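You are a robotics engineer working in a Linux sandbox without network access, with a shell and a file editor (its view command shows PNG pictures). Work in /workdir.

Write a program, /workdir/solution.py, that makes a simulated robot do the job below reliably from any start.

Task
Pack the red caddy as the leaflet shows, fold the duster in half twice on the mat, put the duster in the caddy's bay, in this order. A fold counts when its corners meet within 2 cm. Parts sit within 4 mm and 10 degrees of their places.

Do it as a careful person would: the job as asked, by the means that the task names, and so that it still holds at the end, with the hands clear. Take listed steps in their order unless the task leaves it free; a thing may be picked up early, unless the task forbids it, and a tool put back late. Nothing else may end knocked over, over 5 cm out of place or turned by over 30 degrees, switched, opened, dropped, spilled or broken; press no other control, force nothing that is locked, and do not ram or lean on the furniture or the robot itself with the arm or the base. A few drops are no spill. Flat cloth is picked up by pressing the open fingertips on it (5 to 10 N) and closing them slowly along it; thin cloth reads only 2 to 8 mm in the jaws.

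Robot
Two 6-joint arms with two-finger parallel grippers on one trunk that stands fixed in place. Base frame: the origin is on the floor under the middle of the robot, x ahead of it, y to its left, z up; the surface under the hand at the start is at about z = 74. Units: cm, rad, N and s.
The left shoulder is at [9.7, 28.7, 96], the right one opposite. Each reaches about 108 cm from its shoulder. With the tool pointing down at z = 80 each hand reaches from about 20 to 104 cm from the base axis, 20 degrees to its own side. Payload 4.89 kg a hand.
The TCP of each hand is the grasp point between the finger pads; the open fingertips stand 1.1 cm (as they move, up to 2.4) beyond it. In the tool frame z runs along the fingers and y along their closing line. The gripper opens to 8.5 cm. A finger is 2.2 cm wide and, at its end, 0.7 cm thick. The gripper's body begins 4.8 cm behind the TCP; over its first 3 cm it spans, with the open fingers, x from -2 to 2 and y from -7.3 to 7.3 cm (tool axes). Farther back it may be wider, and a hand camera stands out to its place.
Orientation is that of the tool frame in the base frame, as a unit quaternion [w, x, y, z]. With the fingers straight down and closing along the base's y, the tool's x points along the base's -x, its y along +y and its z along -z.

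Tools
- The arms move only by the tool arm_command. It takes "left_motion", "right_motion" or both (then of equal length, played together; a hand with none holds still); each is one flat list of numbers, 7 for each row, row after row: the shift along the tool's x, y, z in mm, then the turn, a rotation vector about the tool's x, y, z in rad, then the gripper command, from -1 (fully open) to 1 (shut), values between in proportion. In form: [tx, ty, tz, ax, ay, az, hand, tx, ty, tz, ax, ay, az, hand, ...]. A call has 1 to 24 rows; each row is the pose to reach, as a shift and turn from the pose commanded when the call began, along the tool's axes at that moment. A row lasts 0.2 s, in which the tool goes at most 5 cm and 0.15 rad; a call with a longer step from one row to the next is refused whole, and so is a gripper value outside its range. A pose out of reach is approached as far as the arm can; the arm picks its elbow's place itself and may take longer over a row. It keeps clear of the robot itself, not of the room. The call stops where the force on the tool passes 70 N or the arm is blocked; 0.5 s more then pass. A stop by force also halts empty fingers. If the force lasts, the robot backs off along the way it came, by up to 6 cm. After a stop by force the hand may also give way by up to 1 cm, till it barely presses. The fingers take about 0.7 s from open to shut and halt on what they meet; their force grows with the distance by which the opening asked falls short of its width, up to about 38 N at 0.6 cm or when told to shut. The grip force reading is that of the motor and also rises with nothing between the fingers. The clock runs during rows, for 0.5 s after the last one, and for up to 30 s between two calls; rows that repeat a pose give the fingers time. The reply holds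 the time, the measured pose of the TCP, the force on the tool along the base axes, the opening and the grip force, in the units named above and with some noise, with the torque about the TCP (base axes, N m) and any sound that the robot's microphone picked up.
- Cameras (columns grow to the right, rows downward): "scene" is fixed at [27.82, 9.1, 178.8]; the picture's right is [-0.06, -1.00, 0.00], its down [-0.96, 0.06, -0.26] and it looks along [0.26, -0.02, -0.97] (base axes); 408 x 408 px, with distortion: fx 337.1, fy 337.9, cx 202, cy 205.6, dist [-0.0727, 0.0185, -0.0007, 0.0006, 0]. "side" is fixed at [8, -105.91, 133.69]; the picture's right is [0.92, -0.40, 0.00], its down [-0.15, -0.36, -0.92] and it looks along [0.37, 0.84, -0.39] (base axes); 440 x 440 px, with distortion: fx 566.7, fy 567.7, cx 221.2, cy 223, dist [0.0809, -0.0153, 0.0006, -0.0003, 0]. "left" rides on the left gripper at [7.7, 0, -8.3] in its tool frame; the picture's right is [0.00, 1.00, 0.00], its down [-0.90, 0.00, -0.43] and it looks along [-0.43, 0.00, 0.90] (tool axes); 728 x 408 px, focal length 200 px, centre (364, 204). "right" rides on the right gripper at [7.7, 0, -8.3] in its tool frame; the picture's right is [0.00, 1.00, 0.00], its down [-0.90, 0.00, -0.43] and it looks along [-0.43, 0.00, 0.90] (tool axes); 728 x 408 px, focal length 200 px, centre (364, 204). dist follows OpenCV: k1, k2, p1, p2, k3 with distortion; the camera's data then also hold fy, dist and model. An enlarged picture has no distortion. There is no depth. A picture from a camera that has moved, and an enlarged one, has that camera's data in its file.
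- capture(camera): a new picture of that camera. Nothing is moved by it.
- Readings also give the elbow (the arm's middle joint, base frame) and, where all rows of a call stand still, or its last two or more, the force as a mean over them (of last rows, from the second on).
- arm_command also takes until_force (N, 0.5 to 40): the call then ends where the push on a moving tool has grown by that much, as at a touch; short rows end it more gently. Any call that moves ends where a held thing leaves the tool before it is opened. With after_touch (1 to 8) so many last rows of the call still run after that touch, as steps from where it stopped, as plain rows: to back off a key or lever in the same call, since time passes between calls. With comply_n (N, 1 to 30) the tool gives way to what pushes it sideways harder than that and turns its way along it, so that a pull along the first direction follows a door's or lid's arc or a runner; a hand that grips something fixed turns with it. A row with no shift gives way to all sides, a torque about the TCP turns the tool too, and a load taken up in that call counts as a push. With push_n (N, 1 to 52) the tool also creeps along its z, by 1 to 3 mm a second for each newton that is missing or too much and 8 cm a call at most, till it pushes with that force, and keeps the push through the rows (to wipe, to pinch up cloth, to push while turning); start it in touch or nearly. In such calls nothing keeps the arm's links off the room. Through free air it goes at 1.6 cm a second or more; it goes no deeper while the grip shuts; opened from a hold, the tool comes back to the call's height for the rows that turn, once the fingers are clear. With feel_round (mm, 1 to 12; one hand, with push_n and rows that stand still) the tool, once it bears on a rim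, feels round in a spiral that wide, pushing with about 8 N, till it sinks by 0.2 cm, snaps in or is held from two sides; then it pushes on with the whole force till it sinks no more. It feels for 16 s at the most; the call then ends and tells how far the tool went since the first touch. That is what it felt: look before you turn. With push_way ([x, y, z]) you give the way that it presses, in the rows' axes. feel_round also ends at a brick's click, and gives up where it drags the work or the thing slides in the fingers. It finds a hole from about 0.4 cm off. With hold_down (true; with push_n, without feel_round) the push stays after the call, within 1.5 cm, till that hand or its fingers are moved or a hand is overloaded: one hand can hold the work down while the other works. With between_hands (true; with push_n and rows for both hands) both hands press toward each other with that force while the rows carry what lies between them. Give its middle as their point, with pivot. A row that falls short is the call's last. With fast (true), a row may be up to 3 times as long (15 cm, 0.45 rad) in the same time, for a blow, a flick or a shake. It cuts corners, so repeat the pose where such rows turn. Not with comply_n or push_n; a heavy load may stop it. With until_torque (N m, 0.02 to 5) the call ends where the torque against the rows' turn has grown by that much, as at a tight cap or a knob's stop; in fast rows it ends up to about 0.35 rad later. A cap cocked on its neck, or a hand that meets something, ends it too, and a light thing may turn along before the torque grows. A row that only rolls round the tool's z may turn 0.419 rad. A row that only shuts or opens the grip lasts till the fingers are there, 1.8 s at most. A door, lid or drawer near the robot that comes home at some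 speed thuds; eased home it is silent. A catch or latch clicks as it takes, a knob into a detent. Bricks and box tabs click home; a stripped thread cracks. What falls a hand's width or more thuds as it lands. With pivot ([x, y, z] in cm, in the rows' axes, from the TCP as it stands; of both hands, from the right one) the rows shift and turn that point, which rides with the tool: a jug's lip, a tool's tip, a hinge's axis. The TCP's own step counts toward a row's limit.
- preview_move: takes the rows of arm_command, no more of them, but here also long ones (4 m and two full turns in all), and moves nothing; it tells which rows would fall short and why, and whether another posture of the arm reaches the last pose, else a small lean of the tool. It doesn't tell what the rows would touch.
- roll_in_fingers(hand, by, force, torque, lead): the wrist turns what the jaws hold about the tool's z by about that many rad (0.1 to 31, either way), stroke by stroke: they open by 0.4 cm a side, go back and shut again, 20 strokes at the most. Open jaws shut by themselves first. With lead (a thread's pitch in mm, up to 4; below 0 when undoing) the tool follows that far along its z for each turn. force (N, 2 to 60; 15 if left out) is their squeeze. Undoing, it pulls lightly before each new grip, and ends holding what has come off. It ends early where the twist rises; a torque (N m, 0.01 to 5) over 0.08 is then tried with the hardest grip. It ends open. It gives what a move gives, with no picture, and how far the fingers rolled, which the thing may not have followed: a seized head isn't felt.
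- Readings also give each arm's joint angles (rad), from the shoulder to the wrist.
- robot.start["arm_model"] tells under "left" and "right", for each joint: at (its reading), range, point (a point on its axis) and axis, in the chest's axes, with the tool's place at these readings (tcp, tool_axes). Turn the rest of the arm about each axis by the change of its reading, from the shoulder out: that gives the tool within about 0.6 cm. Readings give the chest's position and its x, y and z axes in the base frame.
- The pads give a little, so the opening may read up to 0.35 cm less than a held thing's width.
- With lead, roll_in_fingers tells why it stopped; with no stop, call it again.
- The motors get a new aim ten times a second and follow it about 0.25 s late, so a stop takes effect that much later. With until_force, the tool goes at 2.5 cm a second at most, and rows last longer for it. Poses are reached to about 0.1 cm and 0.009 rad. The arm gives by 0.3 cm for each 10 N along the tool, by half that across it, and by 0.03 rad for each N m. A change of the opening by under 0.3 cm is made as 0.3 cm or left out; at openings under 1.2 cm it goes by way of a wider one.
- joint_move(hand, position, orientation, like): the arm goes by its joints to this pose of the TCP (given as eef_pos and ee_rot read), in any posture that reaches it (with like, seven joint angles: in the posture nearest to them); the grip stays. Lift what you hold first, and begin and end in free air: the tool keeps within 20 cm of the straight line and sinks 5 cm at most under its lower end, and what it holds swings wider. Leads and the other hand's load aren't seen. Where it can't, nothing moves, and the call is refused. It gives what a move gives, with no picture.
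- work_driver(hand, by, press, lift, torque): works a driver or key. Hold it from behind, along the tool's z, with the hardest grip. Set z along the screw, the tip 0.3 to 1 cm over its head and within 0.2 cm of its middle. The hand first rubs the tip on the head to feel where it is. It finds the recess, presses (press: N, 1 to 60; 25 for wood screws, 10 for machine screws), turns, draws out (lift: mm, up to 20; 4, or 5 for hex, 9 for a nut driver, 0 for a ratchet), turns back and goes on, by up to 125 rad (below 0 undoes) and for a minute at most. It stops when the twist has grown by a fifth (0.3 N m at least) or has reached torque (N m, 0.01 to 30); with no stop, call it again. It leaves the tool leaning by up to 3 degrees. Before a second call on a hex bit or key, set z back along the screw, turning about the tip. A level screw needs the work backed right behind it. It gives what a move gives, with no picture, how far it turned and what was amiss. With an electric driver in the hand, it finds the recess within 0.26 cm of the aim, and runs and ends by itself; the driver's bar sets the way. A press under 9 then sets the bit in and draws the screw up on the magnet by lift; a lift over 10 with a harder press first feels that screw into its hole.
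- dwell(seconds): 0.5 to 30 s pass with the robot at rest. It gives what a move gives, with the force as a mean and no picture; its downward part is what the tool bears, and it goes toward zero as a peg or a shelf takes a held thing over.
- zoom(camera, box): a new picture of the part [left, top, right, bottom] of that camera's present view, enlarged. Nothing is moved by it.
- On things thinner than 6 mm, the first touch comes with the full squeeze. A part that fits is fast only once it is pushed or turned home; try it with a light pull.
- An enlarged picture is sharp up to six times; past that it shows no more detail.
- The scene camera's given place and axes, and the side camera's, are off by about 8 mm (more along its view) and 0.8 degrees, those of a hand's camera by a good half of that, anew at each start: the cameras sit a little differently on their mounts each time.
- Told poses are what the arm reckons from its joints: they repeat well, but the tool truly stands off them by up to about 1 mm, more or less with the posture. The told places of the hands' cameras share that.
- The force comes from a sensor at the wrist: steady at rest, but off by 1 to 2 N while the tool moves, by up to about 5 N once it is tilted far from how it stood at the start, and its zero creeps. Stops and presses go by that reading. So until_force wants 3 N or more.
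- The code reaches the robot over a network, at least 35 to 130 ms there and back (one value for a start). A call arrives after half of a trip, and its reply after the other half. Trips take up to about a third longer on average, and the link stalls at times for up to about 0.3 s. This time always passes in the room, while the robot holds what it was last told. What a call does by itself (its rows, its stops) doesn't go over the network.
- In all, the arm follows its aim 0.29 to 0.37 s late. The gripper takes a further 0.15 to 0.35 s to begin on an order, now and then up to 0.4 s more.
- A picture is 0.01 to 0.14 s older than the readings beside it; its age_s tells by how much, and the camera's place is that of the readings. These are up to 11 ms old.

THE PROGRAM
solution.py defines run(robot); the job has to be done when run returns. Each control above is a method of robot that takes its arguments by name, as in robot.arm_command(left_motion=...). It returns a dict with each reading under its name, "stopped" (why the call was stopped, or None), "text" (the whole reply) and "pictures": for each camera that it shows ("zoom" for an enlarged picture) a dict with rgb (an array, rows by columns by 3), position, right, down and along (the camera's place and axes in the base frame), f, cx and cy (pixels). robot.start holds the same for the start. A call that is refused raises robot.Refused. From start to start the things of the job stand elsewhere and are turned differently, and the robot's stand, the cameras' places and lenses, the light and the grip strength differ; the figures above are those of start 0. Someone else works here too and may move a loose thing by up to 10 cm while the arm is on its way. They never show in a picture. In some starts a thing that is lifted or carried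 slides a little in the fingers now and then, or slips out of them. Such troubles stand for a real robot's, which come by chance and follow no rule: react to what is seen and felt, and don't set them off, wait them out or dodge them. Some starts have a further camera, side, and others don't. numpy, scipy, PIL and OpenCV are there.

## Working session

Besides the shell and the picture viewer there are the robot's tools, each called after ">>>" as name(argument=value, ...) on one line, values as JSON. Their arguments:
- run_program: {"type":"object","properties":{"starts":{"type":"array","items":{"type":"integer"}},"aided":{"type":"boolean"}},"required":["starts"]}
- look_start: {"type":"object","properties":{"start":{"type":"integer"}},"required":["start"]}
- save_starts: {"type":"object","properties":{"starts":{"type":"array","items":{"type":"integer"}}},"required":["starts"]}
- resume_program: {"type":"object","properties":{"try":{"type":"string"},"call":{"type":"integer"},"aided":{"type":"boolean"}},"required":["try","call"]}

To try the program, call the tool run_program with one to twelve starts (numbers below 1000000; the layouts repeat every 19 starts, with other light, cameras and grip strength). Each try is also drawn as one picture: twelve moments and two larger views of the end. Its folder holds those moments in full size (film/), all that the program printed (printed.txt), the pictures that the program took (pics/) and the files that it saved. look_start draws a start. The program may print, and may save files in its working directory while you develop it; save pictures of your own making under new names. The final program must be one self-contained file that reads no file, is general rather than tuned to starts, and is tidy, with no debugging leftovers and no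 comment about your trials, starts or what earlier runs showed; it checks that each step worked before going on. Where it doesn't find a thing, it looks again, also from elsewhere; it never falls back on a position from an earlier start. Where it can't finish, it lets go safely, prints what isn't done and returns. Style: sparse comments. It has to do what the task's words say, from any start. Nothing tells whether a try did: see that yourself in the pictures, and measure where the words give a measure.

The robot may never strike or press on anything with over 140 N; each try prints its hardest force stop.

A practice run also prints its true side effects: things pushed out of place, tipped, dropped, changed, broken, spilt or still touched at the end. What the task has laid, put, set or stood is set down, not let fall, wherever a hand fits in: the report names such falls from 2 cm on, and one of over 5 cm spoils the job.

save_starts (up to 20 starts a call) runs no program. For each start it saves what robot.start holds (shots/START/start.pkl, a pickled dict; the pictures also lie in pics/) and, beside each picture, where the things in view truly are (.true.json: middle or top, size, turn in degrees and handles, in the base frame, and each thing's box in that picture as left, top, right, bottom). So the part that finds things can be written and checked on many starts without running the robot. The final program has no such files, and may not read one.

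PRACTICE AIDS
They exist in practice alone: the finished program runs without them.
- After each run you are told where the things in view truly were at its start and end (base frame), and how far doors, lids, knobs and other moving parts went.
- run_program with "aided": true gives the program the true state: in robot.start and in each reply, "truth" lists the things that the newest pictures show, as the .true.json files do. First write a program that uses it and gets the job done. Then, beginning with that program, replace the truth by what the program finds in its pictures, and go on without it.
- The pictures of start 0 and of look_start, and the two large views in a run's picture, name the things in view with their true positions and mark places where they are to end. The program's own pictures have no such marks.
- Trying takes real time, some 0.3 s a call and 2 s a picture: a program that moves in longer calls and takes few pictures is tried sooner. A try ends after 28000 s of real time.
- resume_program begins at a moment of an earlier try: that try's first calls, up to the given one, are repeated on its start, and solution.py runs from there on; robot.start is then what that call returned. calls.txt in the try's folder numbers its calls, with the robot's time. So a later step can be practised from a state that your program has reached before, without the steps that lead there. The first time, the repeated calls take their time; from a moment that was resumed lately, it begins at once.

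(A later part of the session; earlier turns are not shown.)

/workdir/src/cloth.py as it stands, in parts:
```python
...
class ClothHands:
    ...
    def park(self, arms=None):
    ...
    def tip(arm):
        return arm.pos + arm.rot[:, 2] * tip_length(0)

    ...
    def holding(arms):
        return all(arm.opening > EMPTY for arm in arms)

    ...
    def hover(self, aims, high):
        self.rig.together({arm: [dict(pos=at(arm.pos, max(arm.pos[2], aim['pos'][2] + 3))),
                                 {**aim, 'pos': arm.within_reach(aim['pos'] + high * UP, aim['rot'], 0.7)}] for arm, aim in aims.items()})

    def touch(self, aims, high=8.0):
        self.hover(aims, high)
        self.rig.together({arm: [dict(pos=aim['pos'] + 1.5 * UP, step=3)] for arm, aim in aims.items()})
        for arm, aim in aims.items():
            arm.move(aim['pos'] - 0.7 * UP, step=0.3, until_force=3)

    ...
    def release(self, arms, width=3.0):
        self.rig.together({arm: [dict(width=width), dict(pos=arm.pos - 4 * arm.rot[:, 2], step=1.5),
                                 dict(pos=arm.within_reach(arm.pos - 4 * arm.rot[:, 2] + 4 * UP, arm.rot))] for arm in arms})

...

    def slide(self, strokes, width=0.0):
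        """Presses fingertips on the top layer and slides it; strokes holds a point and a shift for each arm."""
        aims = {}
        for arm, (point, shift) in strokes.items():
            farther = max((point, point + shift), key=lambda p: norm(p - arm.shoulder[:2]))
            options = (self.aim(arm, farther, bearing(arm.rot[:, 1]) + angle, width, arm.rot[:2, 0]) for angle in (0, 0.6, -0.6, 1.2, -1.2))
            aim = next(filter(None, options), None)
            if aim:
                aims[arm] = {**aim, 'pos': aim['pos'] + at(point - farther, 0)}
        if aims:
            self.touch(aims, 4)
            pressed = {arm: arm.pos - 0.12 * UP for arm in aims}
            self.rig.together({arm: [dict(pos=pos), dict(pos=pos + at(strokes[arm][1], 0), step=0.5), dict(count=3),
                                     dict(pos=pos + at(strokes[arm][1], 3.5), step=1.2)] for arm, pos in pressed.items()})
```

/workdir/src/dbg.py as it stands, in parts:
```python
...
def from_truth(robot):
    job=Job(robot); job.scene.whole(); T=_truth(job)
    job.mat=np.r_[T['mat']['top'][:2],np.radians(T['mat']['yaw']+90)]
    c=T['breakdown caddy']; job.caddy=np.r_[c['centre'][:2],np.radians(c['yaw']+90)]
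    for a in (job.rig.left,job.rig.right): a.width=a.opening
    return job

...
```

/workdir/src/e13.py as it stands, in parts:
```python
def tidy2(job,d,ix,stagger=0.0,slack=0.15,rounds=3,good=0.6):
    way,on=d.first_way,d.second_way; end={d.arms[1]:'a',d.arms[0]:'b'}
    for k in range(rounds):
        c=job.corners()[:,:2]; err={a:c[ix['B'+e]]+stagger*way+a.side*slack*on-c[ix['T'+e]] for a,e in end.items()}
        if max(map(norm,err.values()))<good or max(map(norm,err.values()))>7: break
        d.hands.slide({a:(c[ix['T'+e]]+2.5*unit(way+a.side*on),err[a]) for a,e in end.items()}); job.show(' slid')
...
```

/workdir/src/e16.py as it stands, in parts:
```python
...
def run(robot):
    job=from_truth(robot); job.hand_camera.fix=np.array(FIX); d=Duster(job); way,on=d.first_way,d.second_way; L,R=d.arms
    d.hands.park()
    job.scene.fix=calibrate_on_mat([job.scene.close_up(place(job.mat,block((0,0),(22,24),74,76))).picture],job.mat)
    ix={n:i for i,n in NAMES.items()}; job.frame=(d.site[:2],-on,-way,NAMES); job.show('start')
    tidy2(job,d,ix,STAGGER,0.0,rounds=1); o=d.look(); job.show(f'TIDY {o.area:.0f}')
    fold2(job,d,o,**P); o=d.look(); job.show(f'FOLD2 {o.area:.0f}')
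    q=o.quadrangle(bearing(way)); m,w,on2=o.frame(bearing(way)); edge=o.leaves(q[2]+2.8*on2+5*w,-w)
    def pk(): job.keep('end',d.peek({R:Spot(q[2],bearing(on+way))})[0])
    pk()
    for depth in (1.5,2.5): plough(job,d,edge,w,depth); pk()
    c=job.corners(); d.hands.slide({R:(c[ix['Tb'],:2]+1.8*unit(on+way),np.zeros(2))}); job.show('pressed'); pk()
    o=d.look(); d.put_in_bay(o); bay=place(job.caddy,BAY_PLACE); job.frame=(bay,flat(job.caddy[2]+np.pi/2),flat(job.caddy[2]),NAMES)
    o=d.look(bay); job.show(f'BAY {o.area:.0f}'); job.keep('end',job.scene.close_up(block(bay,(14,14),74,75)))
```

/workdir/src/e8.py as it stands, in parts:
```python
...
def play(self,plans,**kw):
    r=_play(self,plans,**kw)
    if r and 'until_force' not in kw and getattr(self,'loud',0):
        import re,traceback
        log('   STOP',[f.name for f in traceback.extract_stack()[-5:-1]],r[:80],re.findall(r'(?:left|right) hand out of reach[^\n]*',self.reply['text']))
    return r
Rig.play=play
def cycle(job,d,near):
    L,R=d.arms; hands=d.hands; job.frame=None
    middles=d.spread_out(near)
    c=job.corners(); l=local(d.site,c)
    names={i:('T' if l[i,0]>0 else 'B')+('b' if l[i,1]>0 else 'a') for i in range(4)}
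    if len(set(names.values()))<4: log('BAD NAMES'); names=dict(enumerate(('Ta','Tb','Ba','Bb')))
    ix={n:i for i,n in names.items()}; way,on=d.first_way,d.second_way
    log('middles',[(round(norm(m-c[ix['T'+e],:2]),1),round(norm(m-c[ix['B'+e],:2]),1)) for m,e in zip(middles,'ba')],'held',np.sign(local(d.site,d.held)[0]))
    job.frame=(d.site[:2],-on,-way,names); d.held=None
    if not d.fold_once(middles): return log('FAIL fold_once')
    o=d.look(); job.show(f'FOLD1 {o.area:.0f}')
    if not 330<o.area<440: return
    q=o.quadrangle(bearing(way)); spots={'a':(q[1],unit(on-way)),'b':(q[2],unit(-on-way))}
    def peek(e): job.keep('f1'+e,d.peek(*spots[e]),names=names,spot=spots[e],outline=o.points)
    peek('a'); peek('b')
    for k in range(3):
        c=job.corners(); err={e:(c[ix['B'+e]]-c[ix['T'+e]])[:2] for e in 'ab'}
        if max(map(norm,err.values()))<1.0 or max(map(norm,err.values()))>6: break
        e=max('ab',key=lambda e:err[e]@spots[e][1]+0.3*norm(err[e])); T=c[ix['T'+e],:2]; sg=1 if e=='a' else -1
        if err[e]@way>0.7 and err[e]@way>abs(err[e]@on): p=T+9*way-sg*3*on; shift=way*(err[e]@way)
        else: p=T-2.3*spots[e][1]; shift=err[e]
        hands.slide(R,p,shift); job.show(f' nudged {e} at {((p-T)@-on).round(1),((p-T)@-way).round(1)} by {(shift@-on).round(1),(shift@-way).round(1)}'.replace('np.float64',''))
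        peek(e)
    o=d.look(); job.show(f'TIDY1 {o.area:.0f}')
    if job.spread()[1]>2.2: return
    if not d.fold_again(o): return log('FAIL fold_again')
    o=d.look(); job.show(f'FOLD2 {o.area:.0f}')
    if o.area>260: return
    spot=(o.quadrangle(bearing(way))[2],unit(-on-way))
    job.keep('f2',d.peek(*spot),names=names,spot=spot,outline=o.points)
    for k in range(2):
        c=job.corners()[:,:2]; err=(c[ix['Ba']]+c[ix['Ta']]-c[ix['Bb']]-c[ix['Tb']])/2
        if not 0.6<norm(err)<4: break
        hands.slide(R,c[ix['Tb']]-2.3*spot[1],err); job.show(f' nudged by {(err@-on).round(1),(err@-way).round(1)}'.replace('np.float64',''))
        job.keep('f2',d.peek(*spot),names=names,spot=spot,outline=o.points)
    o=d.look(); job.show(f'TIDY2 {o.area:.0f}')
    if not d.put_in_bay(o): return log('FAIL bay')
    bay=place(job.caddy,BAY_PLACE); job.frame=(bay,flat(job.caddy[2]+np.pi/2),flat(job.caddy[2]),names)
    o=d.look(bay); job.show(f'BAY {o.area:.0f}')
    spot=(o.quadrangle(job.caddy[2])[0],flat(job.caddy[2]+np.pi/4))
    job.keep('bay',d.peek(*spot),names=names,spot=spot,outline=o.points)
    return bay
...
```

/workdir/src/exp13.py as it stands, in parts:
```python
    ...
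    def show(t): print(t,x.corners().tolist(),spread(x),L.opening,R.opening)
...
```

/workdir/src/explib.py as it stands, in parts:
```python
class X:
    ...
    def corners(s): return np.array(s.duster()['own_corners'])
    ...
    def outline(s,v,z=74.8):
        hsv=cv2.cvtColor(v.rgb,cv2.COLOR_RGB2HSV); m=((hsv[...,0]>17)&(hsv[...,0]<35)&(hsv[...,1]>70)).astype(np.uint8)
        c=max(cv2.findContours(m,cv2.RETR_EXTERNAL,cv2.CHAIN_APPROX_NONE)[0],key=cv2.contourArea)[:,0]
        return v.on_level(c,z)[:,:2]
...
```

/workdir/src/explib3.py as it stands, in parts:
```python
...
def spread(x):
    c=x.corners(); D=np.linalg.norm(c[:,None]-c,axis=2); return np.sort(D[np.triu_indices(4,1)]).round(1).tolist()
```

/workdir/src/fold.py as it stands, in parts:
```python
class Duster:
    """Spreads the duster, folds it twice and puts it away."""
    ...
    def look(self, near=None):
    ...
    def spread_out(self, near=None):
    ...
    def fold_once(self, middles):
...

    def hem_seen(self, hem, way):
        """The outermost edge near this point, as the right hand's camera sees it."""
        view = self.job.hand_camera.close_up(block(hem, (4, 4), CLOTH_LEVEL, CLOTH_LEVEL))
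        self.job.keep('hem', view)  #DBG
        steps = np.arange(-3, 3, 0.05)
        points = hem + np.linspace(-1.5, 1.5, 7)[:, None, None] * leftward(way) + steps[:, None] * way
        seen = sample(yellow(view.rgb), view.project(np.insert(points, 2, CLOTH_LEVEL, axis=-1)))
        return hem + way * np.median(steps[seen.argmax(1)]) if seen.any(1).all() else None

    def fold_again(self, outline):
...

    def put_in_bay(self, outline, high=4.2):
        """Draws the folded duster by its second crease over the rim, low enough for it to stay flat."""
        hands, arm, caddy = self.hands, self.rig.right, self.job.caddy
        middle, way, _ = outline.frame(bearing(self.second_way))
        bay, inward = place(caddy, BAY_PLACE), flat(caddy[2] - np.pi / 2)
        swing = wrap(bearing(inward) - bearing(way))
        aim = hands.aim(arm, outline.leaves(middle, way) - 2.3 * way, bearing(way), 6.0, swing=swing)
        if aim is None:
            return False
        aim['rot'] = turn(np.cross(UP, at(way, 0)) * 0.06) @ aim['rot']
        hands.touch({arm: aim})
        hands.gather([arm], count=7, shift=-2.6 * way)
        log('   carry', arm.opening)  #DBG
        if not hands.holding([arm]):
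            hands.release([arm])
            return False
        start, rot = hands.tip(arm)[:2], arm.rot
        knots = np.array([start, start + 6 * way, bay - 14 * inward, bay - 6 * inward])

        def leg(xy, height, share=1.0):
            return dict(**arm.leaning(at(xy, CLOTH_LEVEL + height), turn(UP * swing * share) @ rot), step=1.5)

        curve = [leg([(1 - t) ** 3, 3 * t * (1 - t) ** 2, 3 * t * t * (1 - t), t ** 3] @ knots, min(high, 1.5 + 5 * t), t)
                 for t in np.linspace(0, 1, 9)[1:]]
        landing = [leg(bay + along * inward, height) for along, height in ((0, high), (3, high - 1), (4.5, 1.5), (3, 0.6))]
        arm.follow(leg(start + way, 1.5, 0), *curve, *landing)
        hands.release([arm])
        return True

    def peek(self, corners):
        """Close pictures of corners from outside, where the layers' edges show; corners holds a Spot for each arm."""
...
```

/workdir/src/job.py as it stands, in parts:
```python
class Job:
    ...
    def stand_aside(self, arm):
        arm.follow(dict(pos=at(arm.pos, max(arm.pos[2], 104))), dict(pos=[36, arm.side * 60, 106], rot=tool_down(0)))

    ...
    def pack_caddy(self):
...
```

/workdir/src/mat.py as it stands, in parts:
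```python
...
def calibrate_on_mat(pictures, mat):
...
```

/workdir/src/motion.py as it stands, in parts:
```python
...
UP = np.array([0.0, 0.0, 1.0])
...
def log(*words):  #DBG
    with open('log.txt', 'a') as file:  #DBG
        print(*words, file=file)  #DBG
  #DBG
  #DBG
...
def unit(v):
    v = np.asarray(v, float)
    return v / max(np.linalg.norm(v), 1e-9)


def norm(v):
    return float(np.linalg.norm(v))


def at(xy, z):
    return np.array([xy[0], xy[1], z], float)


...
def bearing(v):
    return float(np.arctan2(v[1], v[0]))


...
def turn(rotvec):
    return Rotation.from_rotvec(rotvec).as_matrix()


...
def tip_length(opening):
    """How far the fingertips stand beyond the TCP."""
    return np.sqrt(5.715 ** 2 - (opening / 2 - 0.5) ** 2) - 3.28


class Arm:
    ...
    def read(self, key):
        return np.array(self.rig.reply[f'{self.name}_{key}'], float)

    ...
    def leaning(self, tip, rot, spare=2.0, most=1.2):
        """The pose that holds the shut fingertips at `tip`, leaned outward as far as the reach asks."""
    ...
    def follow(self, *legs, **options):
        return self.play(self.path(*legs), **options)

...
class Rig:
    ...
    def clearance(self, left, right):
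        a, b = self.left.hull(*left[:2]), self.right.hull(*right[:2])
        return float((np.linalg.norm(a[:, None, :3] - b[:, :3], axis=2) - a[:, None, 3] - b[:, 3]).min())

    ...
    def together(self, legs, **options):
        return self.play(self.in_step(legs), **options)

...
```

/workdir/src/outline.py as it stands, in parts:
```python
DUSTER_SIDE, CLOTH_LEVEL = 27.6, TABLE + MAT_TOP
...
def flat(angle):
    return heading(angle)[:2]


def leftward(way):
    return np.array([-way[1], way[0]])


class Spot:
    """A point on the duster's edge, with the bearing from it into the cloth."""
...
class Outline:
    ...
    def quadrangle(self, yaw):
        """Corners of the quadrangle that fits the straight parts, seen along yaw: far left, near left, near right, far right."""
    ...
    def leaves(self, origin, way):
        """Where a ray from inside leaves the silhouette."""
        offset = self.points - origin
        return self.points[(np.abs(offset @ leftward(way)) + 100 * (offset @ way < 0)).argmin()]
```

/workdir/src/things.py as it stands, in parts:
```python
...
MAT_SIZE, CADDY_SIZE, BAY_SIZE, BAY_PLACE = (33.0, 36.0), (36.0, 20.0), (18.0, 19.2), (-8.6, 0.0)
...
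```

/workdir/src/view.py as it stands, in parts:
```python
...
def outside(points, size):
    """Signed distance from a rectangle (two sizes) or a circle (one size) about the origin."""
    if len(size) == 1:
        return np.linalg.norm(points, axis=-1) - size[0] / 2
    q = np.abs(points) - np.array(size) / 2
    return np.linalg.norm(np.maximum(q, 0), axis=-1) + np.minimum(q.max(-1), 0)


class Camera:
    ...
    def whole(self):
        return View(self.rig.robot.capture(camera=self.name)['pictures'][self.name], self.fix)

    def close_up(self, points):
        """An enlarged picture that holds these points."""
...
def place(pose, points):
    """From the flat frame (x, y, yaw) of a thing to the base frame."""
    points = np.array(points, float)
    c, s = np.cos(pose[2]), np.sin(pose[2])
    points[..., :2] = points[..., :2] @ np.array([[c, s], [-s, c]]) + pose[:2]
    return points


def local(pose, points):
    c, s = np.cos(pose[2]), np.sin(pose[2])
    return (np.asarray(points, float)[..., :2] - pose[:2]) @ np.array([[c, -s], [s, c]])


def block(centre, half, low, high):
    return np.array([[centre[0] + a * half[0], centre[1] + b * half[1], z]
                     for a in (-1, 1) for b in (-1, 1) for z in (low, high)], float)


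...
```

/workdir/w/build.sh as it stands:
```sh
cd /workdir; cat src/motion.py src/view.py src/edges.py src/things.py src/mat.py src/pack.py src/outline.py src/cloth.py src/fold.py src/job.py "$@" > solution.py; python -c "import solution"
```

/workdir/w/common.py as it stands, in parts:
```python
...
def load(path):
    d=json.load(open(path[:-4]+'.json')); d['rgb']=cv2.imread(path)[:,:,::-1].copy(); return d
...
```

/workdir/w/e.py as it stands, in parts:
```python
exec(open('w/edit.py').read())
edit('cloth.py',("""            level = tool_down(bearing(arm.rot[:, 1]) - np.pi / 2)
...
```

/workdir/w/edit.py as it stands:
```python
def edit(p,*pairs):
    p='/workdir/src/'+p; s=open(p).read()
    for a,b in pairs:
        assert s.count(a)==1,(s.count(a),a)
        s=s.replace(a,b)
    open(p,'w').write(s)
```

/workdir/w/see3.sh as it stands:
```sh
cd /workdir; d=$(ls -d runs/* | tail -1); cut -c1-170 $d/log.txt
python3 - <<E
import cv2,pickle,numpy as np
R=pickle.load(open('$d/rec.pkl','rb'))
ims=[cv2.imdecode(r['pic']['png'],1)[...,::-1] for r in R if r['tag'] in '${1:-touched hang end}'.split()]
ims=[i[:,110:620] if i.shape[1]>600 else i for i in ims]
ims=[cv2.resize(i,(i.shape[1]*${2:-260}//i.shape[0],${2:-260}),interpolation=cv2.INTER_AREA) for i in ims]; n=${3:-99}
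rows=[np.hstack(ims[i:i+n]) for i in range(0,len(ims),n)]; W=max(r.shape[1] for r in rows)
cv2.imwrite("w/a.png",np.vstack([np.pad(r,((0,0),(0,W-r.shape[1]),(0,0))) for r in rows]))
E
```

```bash
cd /workdir; grep -h "^ang" runs/05*/log.txt runs/06*/log.txt | cut -c1-150; grep -h "FOLD1\|TIDY1" runs/0[2-4]*/log.txt | cut -c1-130 | tail -20
```

```text
ang 0 w 4.2 in 3.2 side 1.0 tilt 0.1 press 0.4 lean 0.0 F 10 open 0.24 Ta[ 0.2 -0.4  0.8] Ba[ 0.  -0.5  0.2]
ang 0.78 w 4.2 in 3.4 side 0 tilt 0.1 press 0.4 lean 0.0 F 11 open 0.27 Ta[ 0.1  0.6 -0. ] Ba[ 3.6  0.7 -2.8]
ang 0 w 5.6 in 4.6 side 1.0 tilt 0.08 press 0.4 lean 0.0 F 9 open 0.41 Ta[ 1.2 -1.4 -1.4] Ba[ 0.  -1.1 -0.2]
ang 0 w 4.2 in 3.2 side 1.0 tilt 0.1 press 0.4 lean 0.0 F 0 open 0.0 Ta[ 1.8 -0.5 -4.4] Ba[ 2.1 -1.1 -4.1]
FOLD1 371 t517 Ba(-14.1,6.4,0.9) Bb(13.3,7.6,0.1) Ta(-11.6,5.8,0.5) Tb(15.2,4.0,0.7) [2.6, 4.1]
TIDY1 357 t540 Ba(-14.3,6.4,0.4) Bb(13.3,7.6,0.1) Ta(-14.0,6.5,0.4) Tb(12.5,7.3,1.0) [0.3, 1.2]
```

```bash
cd /workdir; cat > src/e17.py <<'E'

def end_aim(d,arm,corner,out,across,width,inner,side,tiltc,lean):
    hands=d.hands
    aim=hands.aim(arm,corner-out*(inner-width/2)+side*across,bearing(out),width,-across,lean=lean)
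    if aim is None: return None
    piv=aim['pos']+aim['rot'][:,2]*tip_length(width)
    aim['rot']=turn(np.cross(UP,at(out,0))*tiltc)@aim['rot']; aim['pos']=piv-aim['rot'][:,2]*tip_length(width)+UP*width/2*tiltc
    return aim
def plough(job,arms,out,tiltc,press):
    legs={}
    for a in arms:
        p0=a.pos-press*UP; width=a.width
        legs[a]=[dict(pos=p0)]+[dict(pos=p0-a.rot[:,2]*(tip_length(w)-tip_length(width))-at(out,0)*(width-w)/2-UP*tiltc*(width-w)/2,width=w) for w in np.linspace(width,0,8)[1:]]+[dict(count=3)]
    job.rig.together(legs)
def held(job,d,ix,out):
    c=job.corners(); t=d.hands.tip(d.arms[1])
    return ' '.join(n+str(np.array([(c[ix[n]]-t)[:2]@out,(c[ix[n]]-t)[:2]@d.first_way,(c[ix[n]]-t)[2]]).round(1)) for n in ('Ta','Ba'))+f' {[a.opening for a in d.arms]}'
def end_fold(job,d,ix,o,width=4.2,inner=3.2,side=1.0,tiltc=0.1,press=0.4,lean=0.0,clean=0.6,cside=1.2,two=True,tiltend=0.7,over=0.0,apex=0.95,endh=1.2):
    hands=d.hands; L,R=d.arms; way,on=d.first_way,d.second_way
    q=o.quadrangle(bearing(way))   # crease a, hem a, hem b, crease b
    out=unit(q[1]-q[2]); across=leftward(-out)
    c=job.corners()[:,:2]
    aims={R:end_aim(d,R,c[ix['Ba']],out,across,width,inner,side,tiltc,lean)}
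    if two:
        aims[L]=end_aim(d,L,q[0],out,-across,width,inner,cside,tiltc,clean)
        log('clear',job.rig.clearance(*[(aims[a]['pos'],aims[a]['rot']) for a in d.arms]))
    hands.touch(aims,6); arms=list(aims)
    def pic(tag): job.keep(tag,job.hand_camera.close_up(block(hands.tip(R),(6,6),hands.tip(R)[2]-3,hands.tip(R)[2]+3)))
    plough(job,arms,out,tiltc,press); job.show(' ploughed'); log('   ',held(job,d,ix,out))
    tips={a:hands.tip(a)[:2] for a in arms}; rots={a:a.rot for a in arms}
    span=norm(tips[R]-side*across-c[ix['Bb']])+over; axis=np.cross(UP,at(-out,0))
    def go(*st):
        job.rig.together({a:[dict(**a.leaning(at(tips[a]-s*out,CLOTH_LEVEL+h),turn(axis*t)@rots[a],1.0),step=step) for s,h,t,step in st] for a in arms})
    go((3,4,0,1.2)); log('    up',held(job,d,ix,out)); pic('touched')
    go((span/2,span/2*apex,0,1.5)); job.show(' apex'); log('   ',held(job,d,ix,out))
    go((span-3,4,tiltend*0.8,1.5),(span,endh,tiltend,1.0)); job.show(' laid'); log('   ',held(job,d,ix,out)); pic('touched')
    hands.release(arms,2.4)
def run(robot):
    job=from_truth(robot); job.hand_camera.fix=np.array(FIX); job.duster=d=Duster(job); way,on=d.first_way,d.second_way
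    d.hands.park()
    job.scene.fix=calibrate_on_mat([job.scene.close_up(place(job.mat,block((0,0),(22,24),74,76))).picture],job.mat)
    ix={n:i for i,n in NAMES.items()}; job.frame=(d.site[:2],-on,-way,NAMES); job.show('start')
    tidy2(job,d,ix,rounds=1); o=d.look(); job.show(f'TIDY {o.area:.0f}')
    end_fold(job,d,ix,o,**P); o=d.look(); job.show(f'FOLD2 {o.area:.0f}')
    job.keep('end',job.scene.close_up(block(o.centre,(14,14),74,75)))
    q=o.quadrangle(bearing(way))
    job.keep('end',d.peek({d.arms[0]:Spot(q[2],bearing(on+way))})[0])
E
cat > w/p.py <<'E'
NAMES={0:'Tb',1:'Bb',2:'Ba',3:'Ta'}; FIX=[-0.009,0.002,0.002,-0.125,-0.041,-0.364]
P=dict()
E
sh w/build.sh src/dbg.py src/e13.py src/e17.py w/p.py; python3 - <<'E'
import json,glob
for s in range(19):
    d=json.load(open(f'shots/{s}/pics/000_scene.true.json'))
    d=d if isinstance(d,list) else d.get('things',d)
    m=[t for t in d if t['name']=='mat']
    print(s,m[0]['top'],m[0]['yaw']) if m else print(s,'-')
E
```

```text
0 [55.5, 7.5, 74.5] -90.0
1 [54.1, -7.8, 74.5] -90.0
2 [50.5, -2.5, 74.5] -90.0
3 [70.5, -2.5, 74.5] -90.0
4 [72.8, -15.6, 74.5] -45.0
5 [60.5, 2.5, 74.5] -90.0
6 [70.5, -7.5, 74.5] -90.0
7 [60.5, 2.5, 74.5] -90.0
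8 [60.5, -2.5, 74.5] -90.0
9 [79.9, -8.5, 74.5] -45.0
10 [65.5, 2.5, 74.5] -90.0
11 [59.3, 7.3, 74.5] -90.0
12 [60.5, 2.5, 74.5] -90.0
13 [75.5, -7.5, 74.5] -90.0
14 [64.3, 6.9, 74.5] -92.0
15 [73.9, -3.1, 74.5] -91.0
16 [60.5, 2.5, 74.5] -90.0
17 [70.5, -2.5, 74.5] -90.0
18 [70.5, 2.5, 74.5] -90.0
```

>>> resume_program(try="047_start13", call=279, aided=true)

```text
start 13: the program ran to its end; ended at 568 s after 29 calls; force stops 0; side effects: none; picture: runs/065_start13/film.png
truly, at the start (base frame, cm): breakdown caddy middle [76.5, -38.5, 75.3], turned -90.0 degrees; chain lube can middle [86.0, -18.5, 79.4], turned -90.0 degrees; brake fluid bottle middle [86.0, 3.5, 78.4], turned -90.0 degrees; bulb carton middle [86.0, -7.5, 77.3], turned -90.0 degrees; patch tin middle [75.5, -7.5, 75.7], turned -90.0 degrees; fuse carton middle [65.5, -18.5, 75.6], turned -90.0 degrees; tape roll middle [75.5, 3.5, 75.4], turned -90.0 degrees; spark plug carton middle [75.5, -18.5, 75.6], turned -90.0 degrees; box spanner middle [65.5, -2.5, 75.5], turned -90.0 degrees; duster middle [92.3, 24.4, 76.0], its own corners [[85.7, 31.3, 75.3], [90.9, 24.9, 74.2], [88.4, 19.4, 77.6], [97.4, 33.9, 74.1]], 29% lying open; mat top [75.5, -7.5, 74.5], turned -90.0 degrees; caddy's bay top [67.9, -38.5, 74.3], turned -90.0 degrees; rubber mat middle [75.5, -7.5, 74.2], turned -90.0 degrees
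truly, at the end (base frame, cm): breakdown caddy middle [76.5, -38.5, 75.3], turned -90.0 degrees; chain lube can middle [91.2, -32.3, 80.3], turned -90.0 degrees; brake fluid bottle middle [91.2, -38.5, 79.3], turned -90.0 degrees; bulb carton middle [91.0, -44.7, 78.2], turned -90.0 degrees; patch tin middle [85.0, -32.4, 76.6], turned -90.0 degrees; fuse carton middle [85.0, -38.7, 76.5], turned -90.0 degrees; tape roll middle [85.2, -44.7, 76.3], turned -90.0 degrees; spark plug carton middle [79.5, -33.8, 76.5], turned -90.0 degrees; box spanner middle [79.6, -43.3, 76.4], turned -90.0 degrees; duster middle [80.9, -2.4, 75.2], its own corners [[88.9, -3.4, 74.7], [88.7, -3.4, 74.6], [89.6, -2.8, 76.1], [90.0, -1.6, 75.5]], 27% lying open; mat top [75.5, -7.5, 74.5], turned -90.0 degrees; caddy's bay top [67.9, -38.5, 74.3], turned -90.0 degrees; rubber mat middle [75.5, -7.5, 74.2], turned -90.0 degrees; leaflet middle [106.7, -14.8, 87.3], turned -89.0 degrees
```

```bash
cd /workdir; sh w/see3.sh "touched end" 330
```

```text
start t518 Ba(-14.1,6.4,0.9) Bb(13.3,7.6,0.1) Ta(-11.6,5.8,0.5) Tb(15.2,4.0,0.7) [2.6, 4.1]
 slid t531 Ba(-14.2,6.4,0.1) Bb(13.3,7.6,0.1) Ta(-13.9,6.1,0.3) Tb(12.9,7.8,0.8) [0.5, 0.8]
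TIDY 355 t535 Ba(-14.2,6.4,0.1) Bb(13.3,7.6,0.1) Ta(-13.9,6.1,0.3) Tb(12.9,7.8,0.8) [0.5, 0.8]
clear 6.054385350135144
 ploughed t549 Ba(-11.1,6.7,0.2) Bb(13.4,7.8,0.1) Ta(-11.1,5.3,1.3) Tb(13.1,7.8,0.8) [0.8, 1.8]
    Ta[0.2 0.4 1.7] Ba[ 0.1 -1.   0.6] [0.68, 0.24]
    up Ta[0.1 0.4 1.1] Ba[ 0.  -1.   0.1] [0.24, 0.24]
 apex t553 Ba(1.0,7.6,11.7) Bb(13.5,7.7,0.1) Ta(1.0,6.2,12.7) Tb(13.2,7.8,0.8) [0.8, 1.7]
    Ta[0.2 0.4 1.1] Ba[ 0.1 -1.   0.1] [0.24, 0.24]
 laid t557 Ba(13.2,8.4,1.5) Bb(13.5,7.7,0.1) Ta(13.4,6.8,2.3) Tb(13.3,7.9,0.2) 2.4
    Ta[-0.1  0.7  1.1] Ba[ 0.  -0.9  0.3] [0.24, 0.24]
FOLD2 200 t563 Ba(14.6,7.9,1.6) Bb(13.5,7.7,0.1) Ta(15.7,7.4,1.0) Tb(13.6,7.8,0.2) 2.4
```

View /workdir/w/a.png

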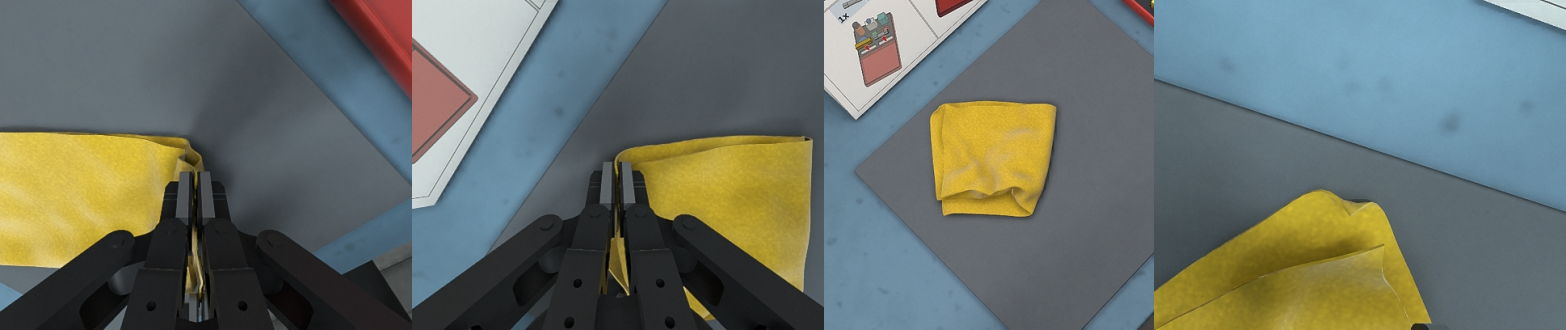

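```bash
cd /workdir; python3 - <<'E'
s=open('src/e17.py').read()
s=s.replace("""    hands.release(arms,2.4)
""","""    hands.release(arms,2.4); job.show(' released')
    c=job.corners()[:,:2]; k=unit(-out-across)
    hands.slide({R:(c[ix['Ba']]-2.2*k,0.3*k)},2.0); job.show(' patted')
""")
open('src/e17.py','w').write(s)
E
cat > w/p.py <<'E'
NAMES={0:'Tb',1:'Bb',2:'Ba',3:'Ta'}; FIX=[-0.009,0.002,0.002,-0.125,-0.041,-0.364]
P=dict(two=False,over=-1.8)
E
sh w/build.sh src/dbg.py src/e13.py src/e17.py w/p.py
```

```text
(no output)
```

>>> resume_program(try="047_start13", call=279, aided=true)

```text
start 13: the program ran to its end; ended at 573 s after 32 calls; force stops 0; side effects: none; picture: runs/066_start13/film.png
truly, at the start (base frame, cm): breakdown caddy middle [76.5, -38.5, 75.3], turned -90.0 degrees; chain lube can middle [86.0, -18.5, 79.4], turned -90.0 degrees; brake fluid bottle middle [86.0, 3.5, 78.4], turned -90.0 degrees; bulb carton middle [86.0, -7.5, 77.3], turned -90.0 degrees; patch tin middle [75.5, -7.5, 75.7], turned -90.0 degrees; fuse carton middle [65.5, -18.5, 75.6], turned -90.0 degrees; tape roll middle [75.5, 3.5, 75.4], turned -90.0 degrees; spark plug carton middle [75.5, -18.5, 75.6], turned -90.0 degrees; box spanner middle [65.5, -2.5, 75.5], turned -90.0 degrees; duster middle [92.3, 24.4, 76.0], its own corners [[85.7, 31.3, 75.3], [90.9, 24.9, 74.2], [88.4, 19.4, 77.6], [97.4, 33.9, 74.1]], 29% lying open; mat top [75.5, -7.5, 74.5], turned -90.0 degrees; caddy's bay top [67.9, -38.5, 74.3], turned -90.0 degrees; rubber mat middle [75.5, -7.5, 74.2], turned -90.0 degrees
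truly, at the end (base frame, cm): breakdown caddy middle [76.5, -38.5, 75.3], turned -90.0 degrees; chain lube can middle [91.2, -32.3, 80.3], turned -90.0 degrees; brake fluid bottle middle [91.2, -38.5, 79.3], turned -90.0 degrees; bulb carton middle [91.0, -44.7, 78.2], turned -90.0 degrees; patch tin middle [85.0, -32.4, 76.6], turned -90.0 degrees; fuse carton middle [85.0, -38.7, 76.5], turned -90.0 degrees; tape roll middle [85.2, -44.7, 76.3], turned -90.0 degrees; spark plug carton middle [79.5, -33.8, 76.5], turned -90.0 degrees; box spanner middle [79.6, -43.3, 76.4], turned -90.0 degrees; duster middle [79.9, -4.6, 75.2], its own corners [[88.9, -2.9, 75.2], [88.6, -3.4, 74.6], [87.8, -5.7, 75.5], [88.0, -3.6, 76.5]], 26% lying open; mat top [75.5, -7.5, 74.5], turned -90.0 degrees; caddy's bay top [67.9, -38.5, 74.3], turned -90.0 degrees; rubber mat middle [75.5, -7.5, 74.2], turned -90.0 degrees; leaflet middle [106.7, -14.8, 87.3], turned -89.0 degrees
```

```bash
cd /workdir; sh w/see3.sh "touched end" 330
```

```text
start t518 Ba(-14.1,6.4,0.9) Bb(13.3,7.6,0.1) Ta(-11.6,5.8,0.5) Tb(15.2,4.0,0.7) [2.6, 4.1]
 slid t531 Ba(-14.2,6.4,0.1) Bb(13.3,7.6,0.1) Ta(-13.9,6.1,0.3) Tb(12.9,7.8,0.8) [0.5, 0.8]
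TIDY 355 t535 Ba(-14.2,6.4,0.1) Bb(13.3,7.6,0.1) Ta(-13.9,6.1,0.3) Tb(12.9,7.8,0.8) [0.5, 0.8]
 ploughed t548 Ba(-11.2,6.6,0.1) Bb(13.4,7.7,0.1) Ta(-11.1,5.4,1.4) Tb(13.0,7.8,0.8) [0.8, 1.7]
    Ta[0.2 0.2 1.8] Ba[ 0.3 -0.9  0.5] [0.0, 0.24]
    up Ta[0.2 0.3 1.3] Ba[ 0.5 -1.  -0.1] [0.0, 0.2]
 apex t552 Ba(0.1,7.6,10.5) Bb(13.4,7.6,0.1) Ta(0.1,6.2,12.0) Tb(13.0,7.8,0.8) [0.8, 2.0]
    Ta[0.2 0.3 1.3] Ba[ 0.2 -1.1 -0.2] [0.0, 0.2]
 laid t555 Ba(11.2,8.3,1.4) Bb(13.4,7.6,0.1) Ta(11.7,6.7,2.5) Tb(14.0,7.5,0.8) 3.1
    Ta[-0.1  0.6  1.3] Ba[ 0.3 -1.1  0.2] [0.0, 0.2]
 released t558 Ba(11.1,8.6,1.1) Bb(13.4,7.6,0.1) Ta(12.7,7.4,2.2) Tb(14.0,7.5,0.8) 3.1
 patted t565 Ba(11.2,8.7,1.0) Bb(13.4,7.6,0.1) Ta(12.9,7.4,2.0) Tb(14.0,7.5,0.7) 3.0
FOLD2 198 t569 Ba(11.2,8.7,1.0) Bb(13.4,7.6,0.1) Ta(12.9,7.4,2.0) Tb(14.0,7.5,0.7) 3.0
```

View /workdir/w/a.png

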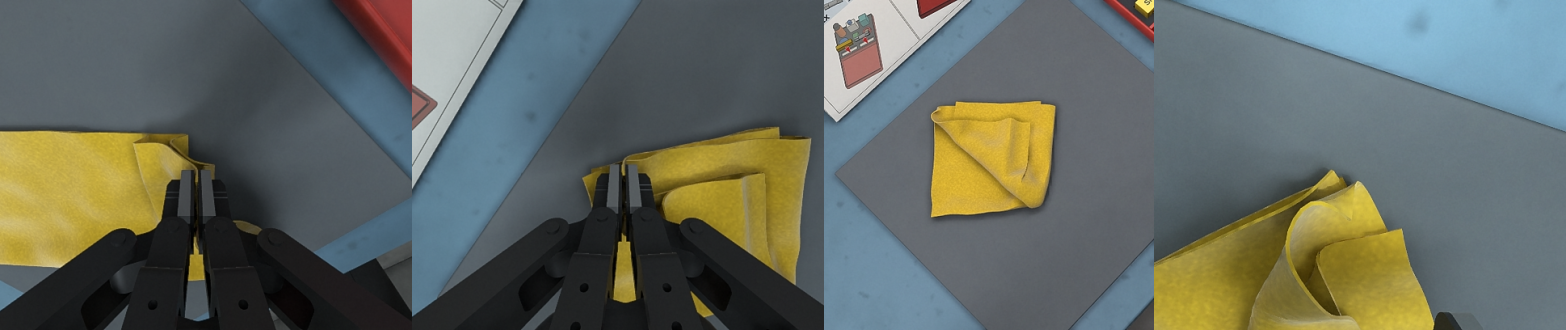

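```bash
cd /workdir; cp src/fold.py w/fold_ridge.py; python3 - <<'E'
exec(open('w/edit.py').read())
s=open('src/fold.py').read()
a=s.index('    def hem_seen('); b=s.index('    def put_in_bay(')
s=s[:a]+'''    def fold_again(self, outline, short=1.0, side=1.0, width=4.2, tilt=0.7, low=1.2):
        hands, (left, right) = self.hands, self.arms
        crease, hem, goal, _ = outline.quadrangle(bearing(self.first_way))
        out = unit(hem - goal)
        inward = leftward(-out)
        hem = outline.leaves(hem - 2 * out + 4 * inward, -inward)
        crease = outline.leaves(crease - 2.5 * out - 4 * inward, inward)
        edges = {right: outline.leaves(hem + side * inward - 2 * out, out), left: outline.leaves(crease - 1.4 * inward - 2 * out, out)}
        log('   edge off', ((edges[right] - side * inward - self.job.corners()[self.job.ix['Ba'], :2]) @ np.array([out, inward]).T).round(1))  #DBG
        if not hands.plough(edges, out, inward, width):
            return False
        return hands.turn_over(-out, (hands.tip(right)[:2] - goal) @ out - short, tilt, low)

'''+s[b:]
open('src/fold.py','w').write(s)
edit('cloth.py',('''    def slide(self''','''    def plough(self, edges, out, leftward_way, width, dip=0.1):
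        """Takes an edge with all its layers: one finger stands on it, the other pushes it up from outside."""
        aims = {}
        for arm, edge in edges.items():
            aim = self.aim(arm, edge - (width / 2 - 1) * out, bearing(out), width, arm.side * leftward_way, lean=0.6 if arm.side > 0 else 0.0)
            if aim is None:
                return False
            middle, rot = aim['pos'] + aim['rot'][:, 2] * tip_length(width), turn(np.cross(UP, at(out, 0)) * dip) @ aim['rot']
            aims[arm] = dict(pos=middle - rot[:, 2] * tip_length(width) + UP * width / 2 * dip, rot=rot, width=width)
        self.touch(aims, 6)
        self.rig.together({arm: [dict(pos=arm.pos - 0.4 * UP - arm.rot[:, 2] * (tip_length(gap) - tip_length(width)) - at(out, dip) * (width - gap) / 2, width=gap)
                                 for gap in (*np.linspace(width, 0, 8), 0, 0, 0)] for arm in aims})
        self.job.show(f'   ploughed {[a.opening for a in self.arms]}')  #DBG
        if not self.holding(self.arms):
            self.release(self.arms)
        return self.holding(self.arms) and all(arm.width == 0 for arm in self.arms)

    def turn_over(self, way, span, tilt, low):
        """Carries the edge that both hands hold over the cloth and lays it down span farther on."""
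        starts, over = {arm: (self.tip(arm)[:2], arm.rot) for arm in self.arms}, np.cross(UP, at(way, 0))

        def go(*stages):
            self.rig.together({arm: [dict(**arm.leaning(at(xy + run * way, CLOTH_LEVEL + height), turn(over * share * tilt) @ rot, 1.0), step=step)
                                     for run, height, share, step in stages] for arm, (xy, rot) in starts.items()})

        go((3, 4, 0, 1.2))
        self.job.show(f'   up {[a.opening for a in self.arms]}')  #DBG
        self.job.keep('up', self.job.hand_camera.whole(), ix=self.job.ix, tip=self.tip(self.arms[1]), way=way)  #DBG
        go((span / 2, 0.47 * span, 0, 1.5), (span - 3, 4, 0.8, 1.5), (span, low, 1, 1.0))
        self.job.show(f'   laid {[a.opening for a in self.arms]} tilt {[round(float(np.cross(UP, -a.rot[:, 2]) @ over), 2) for a in self.arms]}')  #DBG
        held = self.holding(self.arms)
        self.release(self.arms, 2.4)
        return held

    def slide(self'''))
E
cat > src/e18.py <<'E'

_play=Rig.play
def play(self,plans,**kw):
    r=_play(self,plans,**kw)
    if r and 'until_force' not in kw and getattr(self,'loud',0):
        import re,traceback
        log('   STOP',[f.name for f in traceback.extract_stack()[-5:-1]],r[:80],re.findall(r'(?:left|right) hand out of reach[^\n]*',self.reply['text']))
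    return r
Rig.play=play
def vec(v,d): return f'({v@-d.second_way:.1f},{v@-d.first_way:.1f})'
def cycle(job,d,near,rng,names=None):
    L,R=d.arms; hands=d.hands; job.frame=None; way,on=d.first_way,d.second_way
    if names is None:
        middles=d.spread_out(near)
        c=job.corners(); l=local(d.site,c)
        names={i:('T' if l[i,0]>0 else 'B')+('b' if l[i,1]>0 else 'a') for i in range(4)}
        if len(set(names.values()))<4: log('BAD NAMES'); names=dict(enumerate(('Ta','Tb','Ba','Bb')))
        ix={n:i for i,n in names.items()}
        log('middles',[(round(norm(m-c[ix['T'+e],:2]),1),round(norm(m-c[ix['B'+e],:2]),1)) for m,e in zip(middles,'ba')],'held',np.sign(local(d.site,d.held)[0]))
        job.frame=(d.site[:2],-on,-way,names); d.held=None
        if not d.fold_once(middles): return log('FAIL fold_once')
    job.ix=ix={n:i for i,n in names.items()}; job.frame=(d.site[:2],-on,-way,names)
    o=d.look(); job.show(f'FOLD1 {o.area:.0f}')
    if not 330<o.area<440: return
    q=o.quadrangle(bearing(way)); spots={R:Spot(q[1],bearing(way-on)),L:Spot(q[2],bearing(on+way))}; end={R:'a',L:'b'}
    for k in range(4):
        for a,v in zip(spots,d.peek(spots)): job.keep('f1'+end[a],v,names=names,spot=(spots[a].point,-flat(spots[a].inward)),outline=o.points)
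        c=job.corners()[:,:2]; err={a:c[ix['B'+e]]+0.3*flat(spots[a].inward)-c[ix['T'+e]] for a,e in end.items()}
        if max(map(norm,err.values()))<0.9 or max(map(norm,err.values()))>6.5 or k==3: break
        hands.slide({a:(c[ix['T'+e]]+2.5*flat(spots[a].inward),err[a]) for a,e in end.items()}); job.show(' slid')
    o=d.look(); job.show(f'TIDY1 {o.area:.0f}')
    if job.spread()[1]>2.2: return
    P={k:v[rng.integers(len(v))] for k,v in VAR.items()}; log('VAR',P)
    if not d.fold_again(o,**P): return log('FAIL fold_again')
    o=d.look(); job.show(f'FOLD2 {o.area:.0f}')
    if o.area>260: return
    spot=Spot(o.quadrangle(bearing(way))[2],bearing(on+way))
    def peek(tag,arm): job.keep(tag,d.peek({arm:spot})[0],names=names,spot=(spot.point,-flat(spot.inward)),outline=o.points)
    peek('f2',L)
    for k in range(2):
        c=job.corners(); mid=(c[ix['Bb']]+c[ix['Tb']])/2; err=(mid-c[ix['Ba']])[:2]+0.2*flat(spot.inward)
        if job.spread()[-1]<1.4 or norm(err)>4: break
        hands.slide({L:(c[ix['Ba'],:2]+2.0*flat(spot.inward),err)}); job.show(f' nudged by {vec(err,d)}')
        peek('f2',L)
    o=d.look(); job.show(f'TIDY2 {o.area:.0f}')
    if not d.put_in_bay(o): return log('FAIL bay')
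    bay=place(job.caddy,BAY_PLACE); job.frame=(bay,flat(job.caddy[2]+np.pi/2),flat(job.caddy[2]),names)
    o=d.look(bay); job.show(f'BAY {o.area:.0f}')
    spot=Spot(o.quadrangle(job.caddy[2])[0],job.caddy[2]+1.25*np.pi)
    peek('bay',R)
    return bay
def run(robot):
    names=None
    if robot.start['clock']>5: job=from_truth(robot); names=globals().get('NAMES')
    else: job=Job(robot); job.stand_aside(job.rig.left); job.pack_caddy(); log('PACKED',job.rig.reply['clock'])
    job.rig.loud=1
    d=Duster(job); d.hands.park()
    job.scene.fix=calibrate_on_mat([job.scene.close_up(place(job.mat,block((0,0),(22,24),74,76))).picture],job.mat)
    near=place(job.mat,(10,30)); rng=np.random.default_rng(int(job.rig.reply['clock']*100))
    for k in range(CYCLES):
        try: near=cycle(job,d,near,rng,names); names=None
        except Failed as e: log('FAILED',e); break
E
cat > w/p.py <<'E'
NAMES={0:'Tb',1:'Bb',2:'Ba',3:'Ta'}; CYCLES=1
VAR=dict(short=[1.0])
E
sh w/build.sh src/dbg.py src/e18.py w/p.py
```

```text
(no output)
```

>>> resume_program(try="047_start13", call=279, aided=true)

```text
start 13: the program ran to its end; ended at 608 s after 48 calls; force stops 0; side effects: none; picture: runs/067_start13/film.png
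truly, at the start (base frame, cm): breakdown caddy middle [76.5, -38.5, 75.3], turned -90.0 degrees; chain lube can middle [86.0, -18.5, 79.4], turned -90.0 degrees; brake fluid bottle middle [86.0, 3.5, 78.4], turned -90.0 degrees; bulb carton middle [86.0, -7.5, 77.3], turned -90.0 degrees; patch tin middle [75.5, -7.5, 75.7], turned -90.0 degrees; fuse carton middle [65.5, -18.5, 75.6], turned -90.0 degrees; tape roll middle [75.5, 3.5, 75.4], turned -90.0 degrees; spark plug carton middle [75.5, -18.5, 75.6], turned -90.0 degrees; box spanner middle [65.5, -2.5, 75.5], turned -90.0 degrees; duster middle [92.3, 24.4, 76.0], its own corners [[85.7, 31.3, 75.3], [90.9, 24.9, 74.2], [88.4, 19.4, 77.6], [97.4, 33.9, 74.1]], 29% lying open; mat top [75.5, -7.5, 74.5], turned -90.0 degrees; caddy's bay top [67.9, -38.5, 74.3], turned -90.0 degrees; rubber mat middle [75.5, -7.5, 74.2], turned -90.0 degrees
truly, at the end (base frame, cm): breakdown caddy middle [76.5, -38.5, 75.3], turned -90.0 degrees; chain lube can middle [91.2, -32.3, 80.3], turned -90.0 degrees; brake fluid bottle middle [91.2, -38.5, 79.3], turned -90.0 degrees; bulb carton middle [91.0, -44.7, 78.2], turned -90.0 degrees; patch tin middle [85.0, -32.4, 76.6], turned -90.0 degrees; fuse carton middle [85.0, -38.7, 76.5], turned -90.0 degrees; tape roll middle [85.2, -44.7, 76.3], turned -90.0 degrees; spark plug carton middle [79.5, -33.8, 76.5], turned -90.0 degrees; box spanner middle [79.6, -43.3, 76.4], turned -90.0 degrees; duster middle [67.3, -38.1, 75.2], its own corners [[73.6, -30.8, 74.8], [73.8, -30.9, 74.5], [71.9, -42.5, 77.4], [71.2, -32.7, 75.8]], 24% lying open; mat top [75.5, -7.5, 74.5], turned -90.0 degrees; caddy's bay top [67.9, -38.5, 74.3], turned -90.0 degrees; rubber mat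 middle [75.5, -7.5, 74.2], turned -90.0 degrees; leaflet middle [106.7, -14.8, 87.3], turned -89.0 degrees
```

```bash
cd /workdir; sh w/see3.sh "up f2 bay" 300
```

```text
FOLD1 371 t520 Ba(-14.1,6.4,0.9) Bb(13.3,7.6,0.1) Ta(-11.6,5.8,0.5) Tb(15.2,4.0,0.7) [2.6, 4.1]
 slid t535 Ba(-14.3,6.4,0.1) Bb(13.3,7.6,0.1) Ta(-13.9,6.1,0.3) Tb(13.0,7.6,0.8) [0.5, 0.8]
TIDY1 353 t541 Ba(-14.3,6.4,0.1) Bb(13.3,7.6,0.1) Ta(-13.9,6.1,0.3) Tb(13.0,7.6,0.8) [0.5, 0.8]
VAR {'short': 1.0}
   edge off [ 0.2 -0.3]
   ploughed [0.24, 0.27] t552 Ba(-12.1,6.3,0.0) Bb(13.4,7.6,0.1) Ta(-11.4,5.0,0.8) Tb(12.9,7.8,0.8) [0.9, 1.7]
   up [0.24, 0.24] t554 Ba(-11.4,6.4,0.1) Bb(13.5,7.7,0.1) Ta(-8.2,5.2,4.7) Tb(13.0,7.9,0.8) [0.9, 5.7]
   laid [0.24, 0.24] tilt [0.46, 0.09] t560 Ba(3.9,5.9,4.4) Bb(13.5,7.7,0.1) Ta(12.7,6.7,1.8) Tb(13.2,8.0,0.4) 10.7
FOLD2 195 t566 Ba(3.1,4.5,2.0) Bb(13.5,7.7,0.1) Ta(15.1,6.7,1.1) Tb(14.1,7.6,0.1) [0.6, 1.6]
TIDY2 195 t575 Ba(3.1,4.5,2.0) Bb(13.5,7.7,0.1) Ta(15.1,6.7,1.1) Tb(14.1,7.6,0.1) [0.6, 1.6]
   carry 0.41
BAY 180 t602 Ba(-4.0,4.0,2.9) Bb(7.6,5.9,0.0) Ta(5.8,3.3,1.3) Tb(7.7,5.7,0.3) [0.4, 3.2]
```

View /workdir/w/a.png

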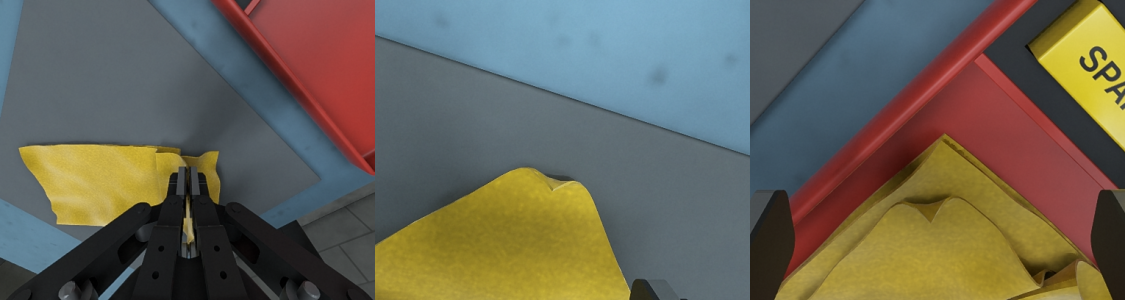

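```bash
cd /workdir; cat > src/e19.py <<'E'

def raised_fold(job,d,ix,o,h=7,back=0.0,give=1.0,width=4.2,inner=3.0,side=1.3,tiltc=0.1,press=0.3,lean=0.0,tiltend=0.7,short=1.0,endh=1.2,rise=0.0):
    hands=d.hands; L,R=d.arms; way,on=d.first_way,d.second_way
    q=o.quadrangle(bearing(way)); out=unit(q[1]-q[2]); across=leftward(-out)
    hem=o.leaves(q[1]-2*out+4*across,-across); crease=o.leaves(q[0]-2.5*out-4*across,across)
    corner=o.leaves(hem+1.0*across-2*out,out)-across; ca=o.leaves(crease-1.4*across-2*out,out)
    hands.touch({L:end_aim(d,L,ca,out,-across,4.2,3.2,0,0.1,0.6)},6); plough(job,[L],out,0.1,0.4)
    job.show(f' crease {L.opening}'); l0=hands.tip(L); lrot=L.rot
    length=(ca-corner)@across; toward=give*(length-np.sqrt(length**2-h**2))
    aim=end_aim(d,R,corner,out,across,width,inner,side,tiltc,lean)
    lt=at(l0[:2]-toward*across+(2.0-back)*out,CLOTH_LEVEL+h)
    L.follow(dict(**L.leaning(lt,lrot,1.0),step=1.2),dict(count=2)); job.show(' raised')
    log('clear',job.rig.clearance((L.pos,L.rot),(aim['pos'],aim['rot'])))
    def pic(tag): job.keep(tag,job.hand_camera.close_up(block(hands.tip(R),(7,7),74.5,78)))
    hands.hover({R:aim},4); pic('touched')
    hands.touch({R:aim},4); job.show(' touched'); pic('touched')
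    plough(job,[R],out,tiltc,press); job.show(' ploughed'); log('   ',held(job,d,ix,out))
    arms=d.arms; tips={L:l0[:2],R:hands.tip(R)[:2]}; rots={L:lrot,R:R.rot}
    span=(tips[R]-q[2])@out-short; axis=np.cross(UP,at(-out,0))
    def go(*st):
        job.rig.together({a:[dict(**a.leaning(at(tips[a]-s*out,CLOTH_LEVEL+h),turn(axis*t)@rots[a],1.0),step=step) for s,h,t,step in st] for a in arms})
    go((3,5,0,1.2)); log('    up',held(job,d,ix,out)); pic('touched')
    go((span/2,span/2*0.95,0,1.5),(span-3,4,tiltend*0.8,1.5),(span,endh,tiltend,1.0)); job.show(' laid'); log('   ',held(job,d,ix,out)); pic('touched')
    hands.release(arms,2.4); job.show(' released')
end_fold=raised_fold
E
cat > w/p.py <<'E'
NAMES={0:'Tb',1:'Bb',2:'Ba',3:'Ta'}; FIX=[-0.009,0.002,0.002,-0.125,-0.041,-0.364]
P=dict()
E
sh w/build.sh src/dbg.py src/e13.py src/e17.py src/e19.py w/p.py
```

```text
(no output)
```

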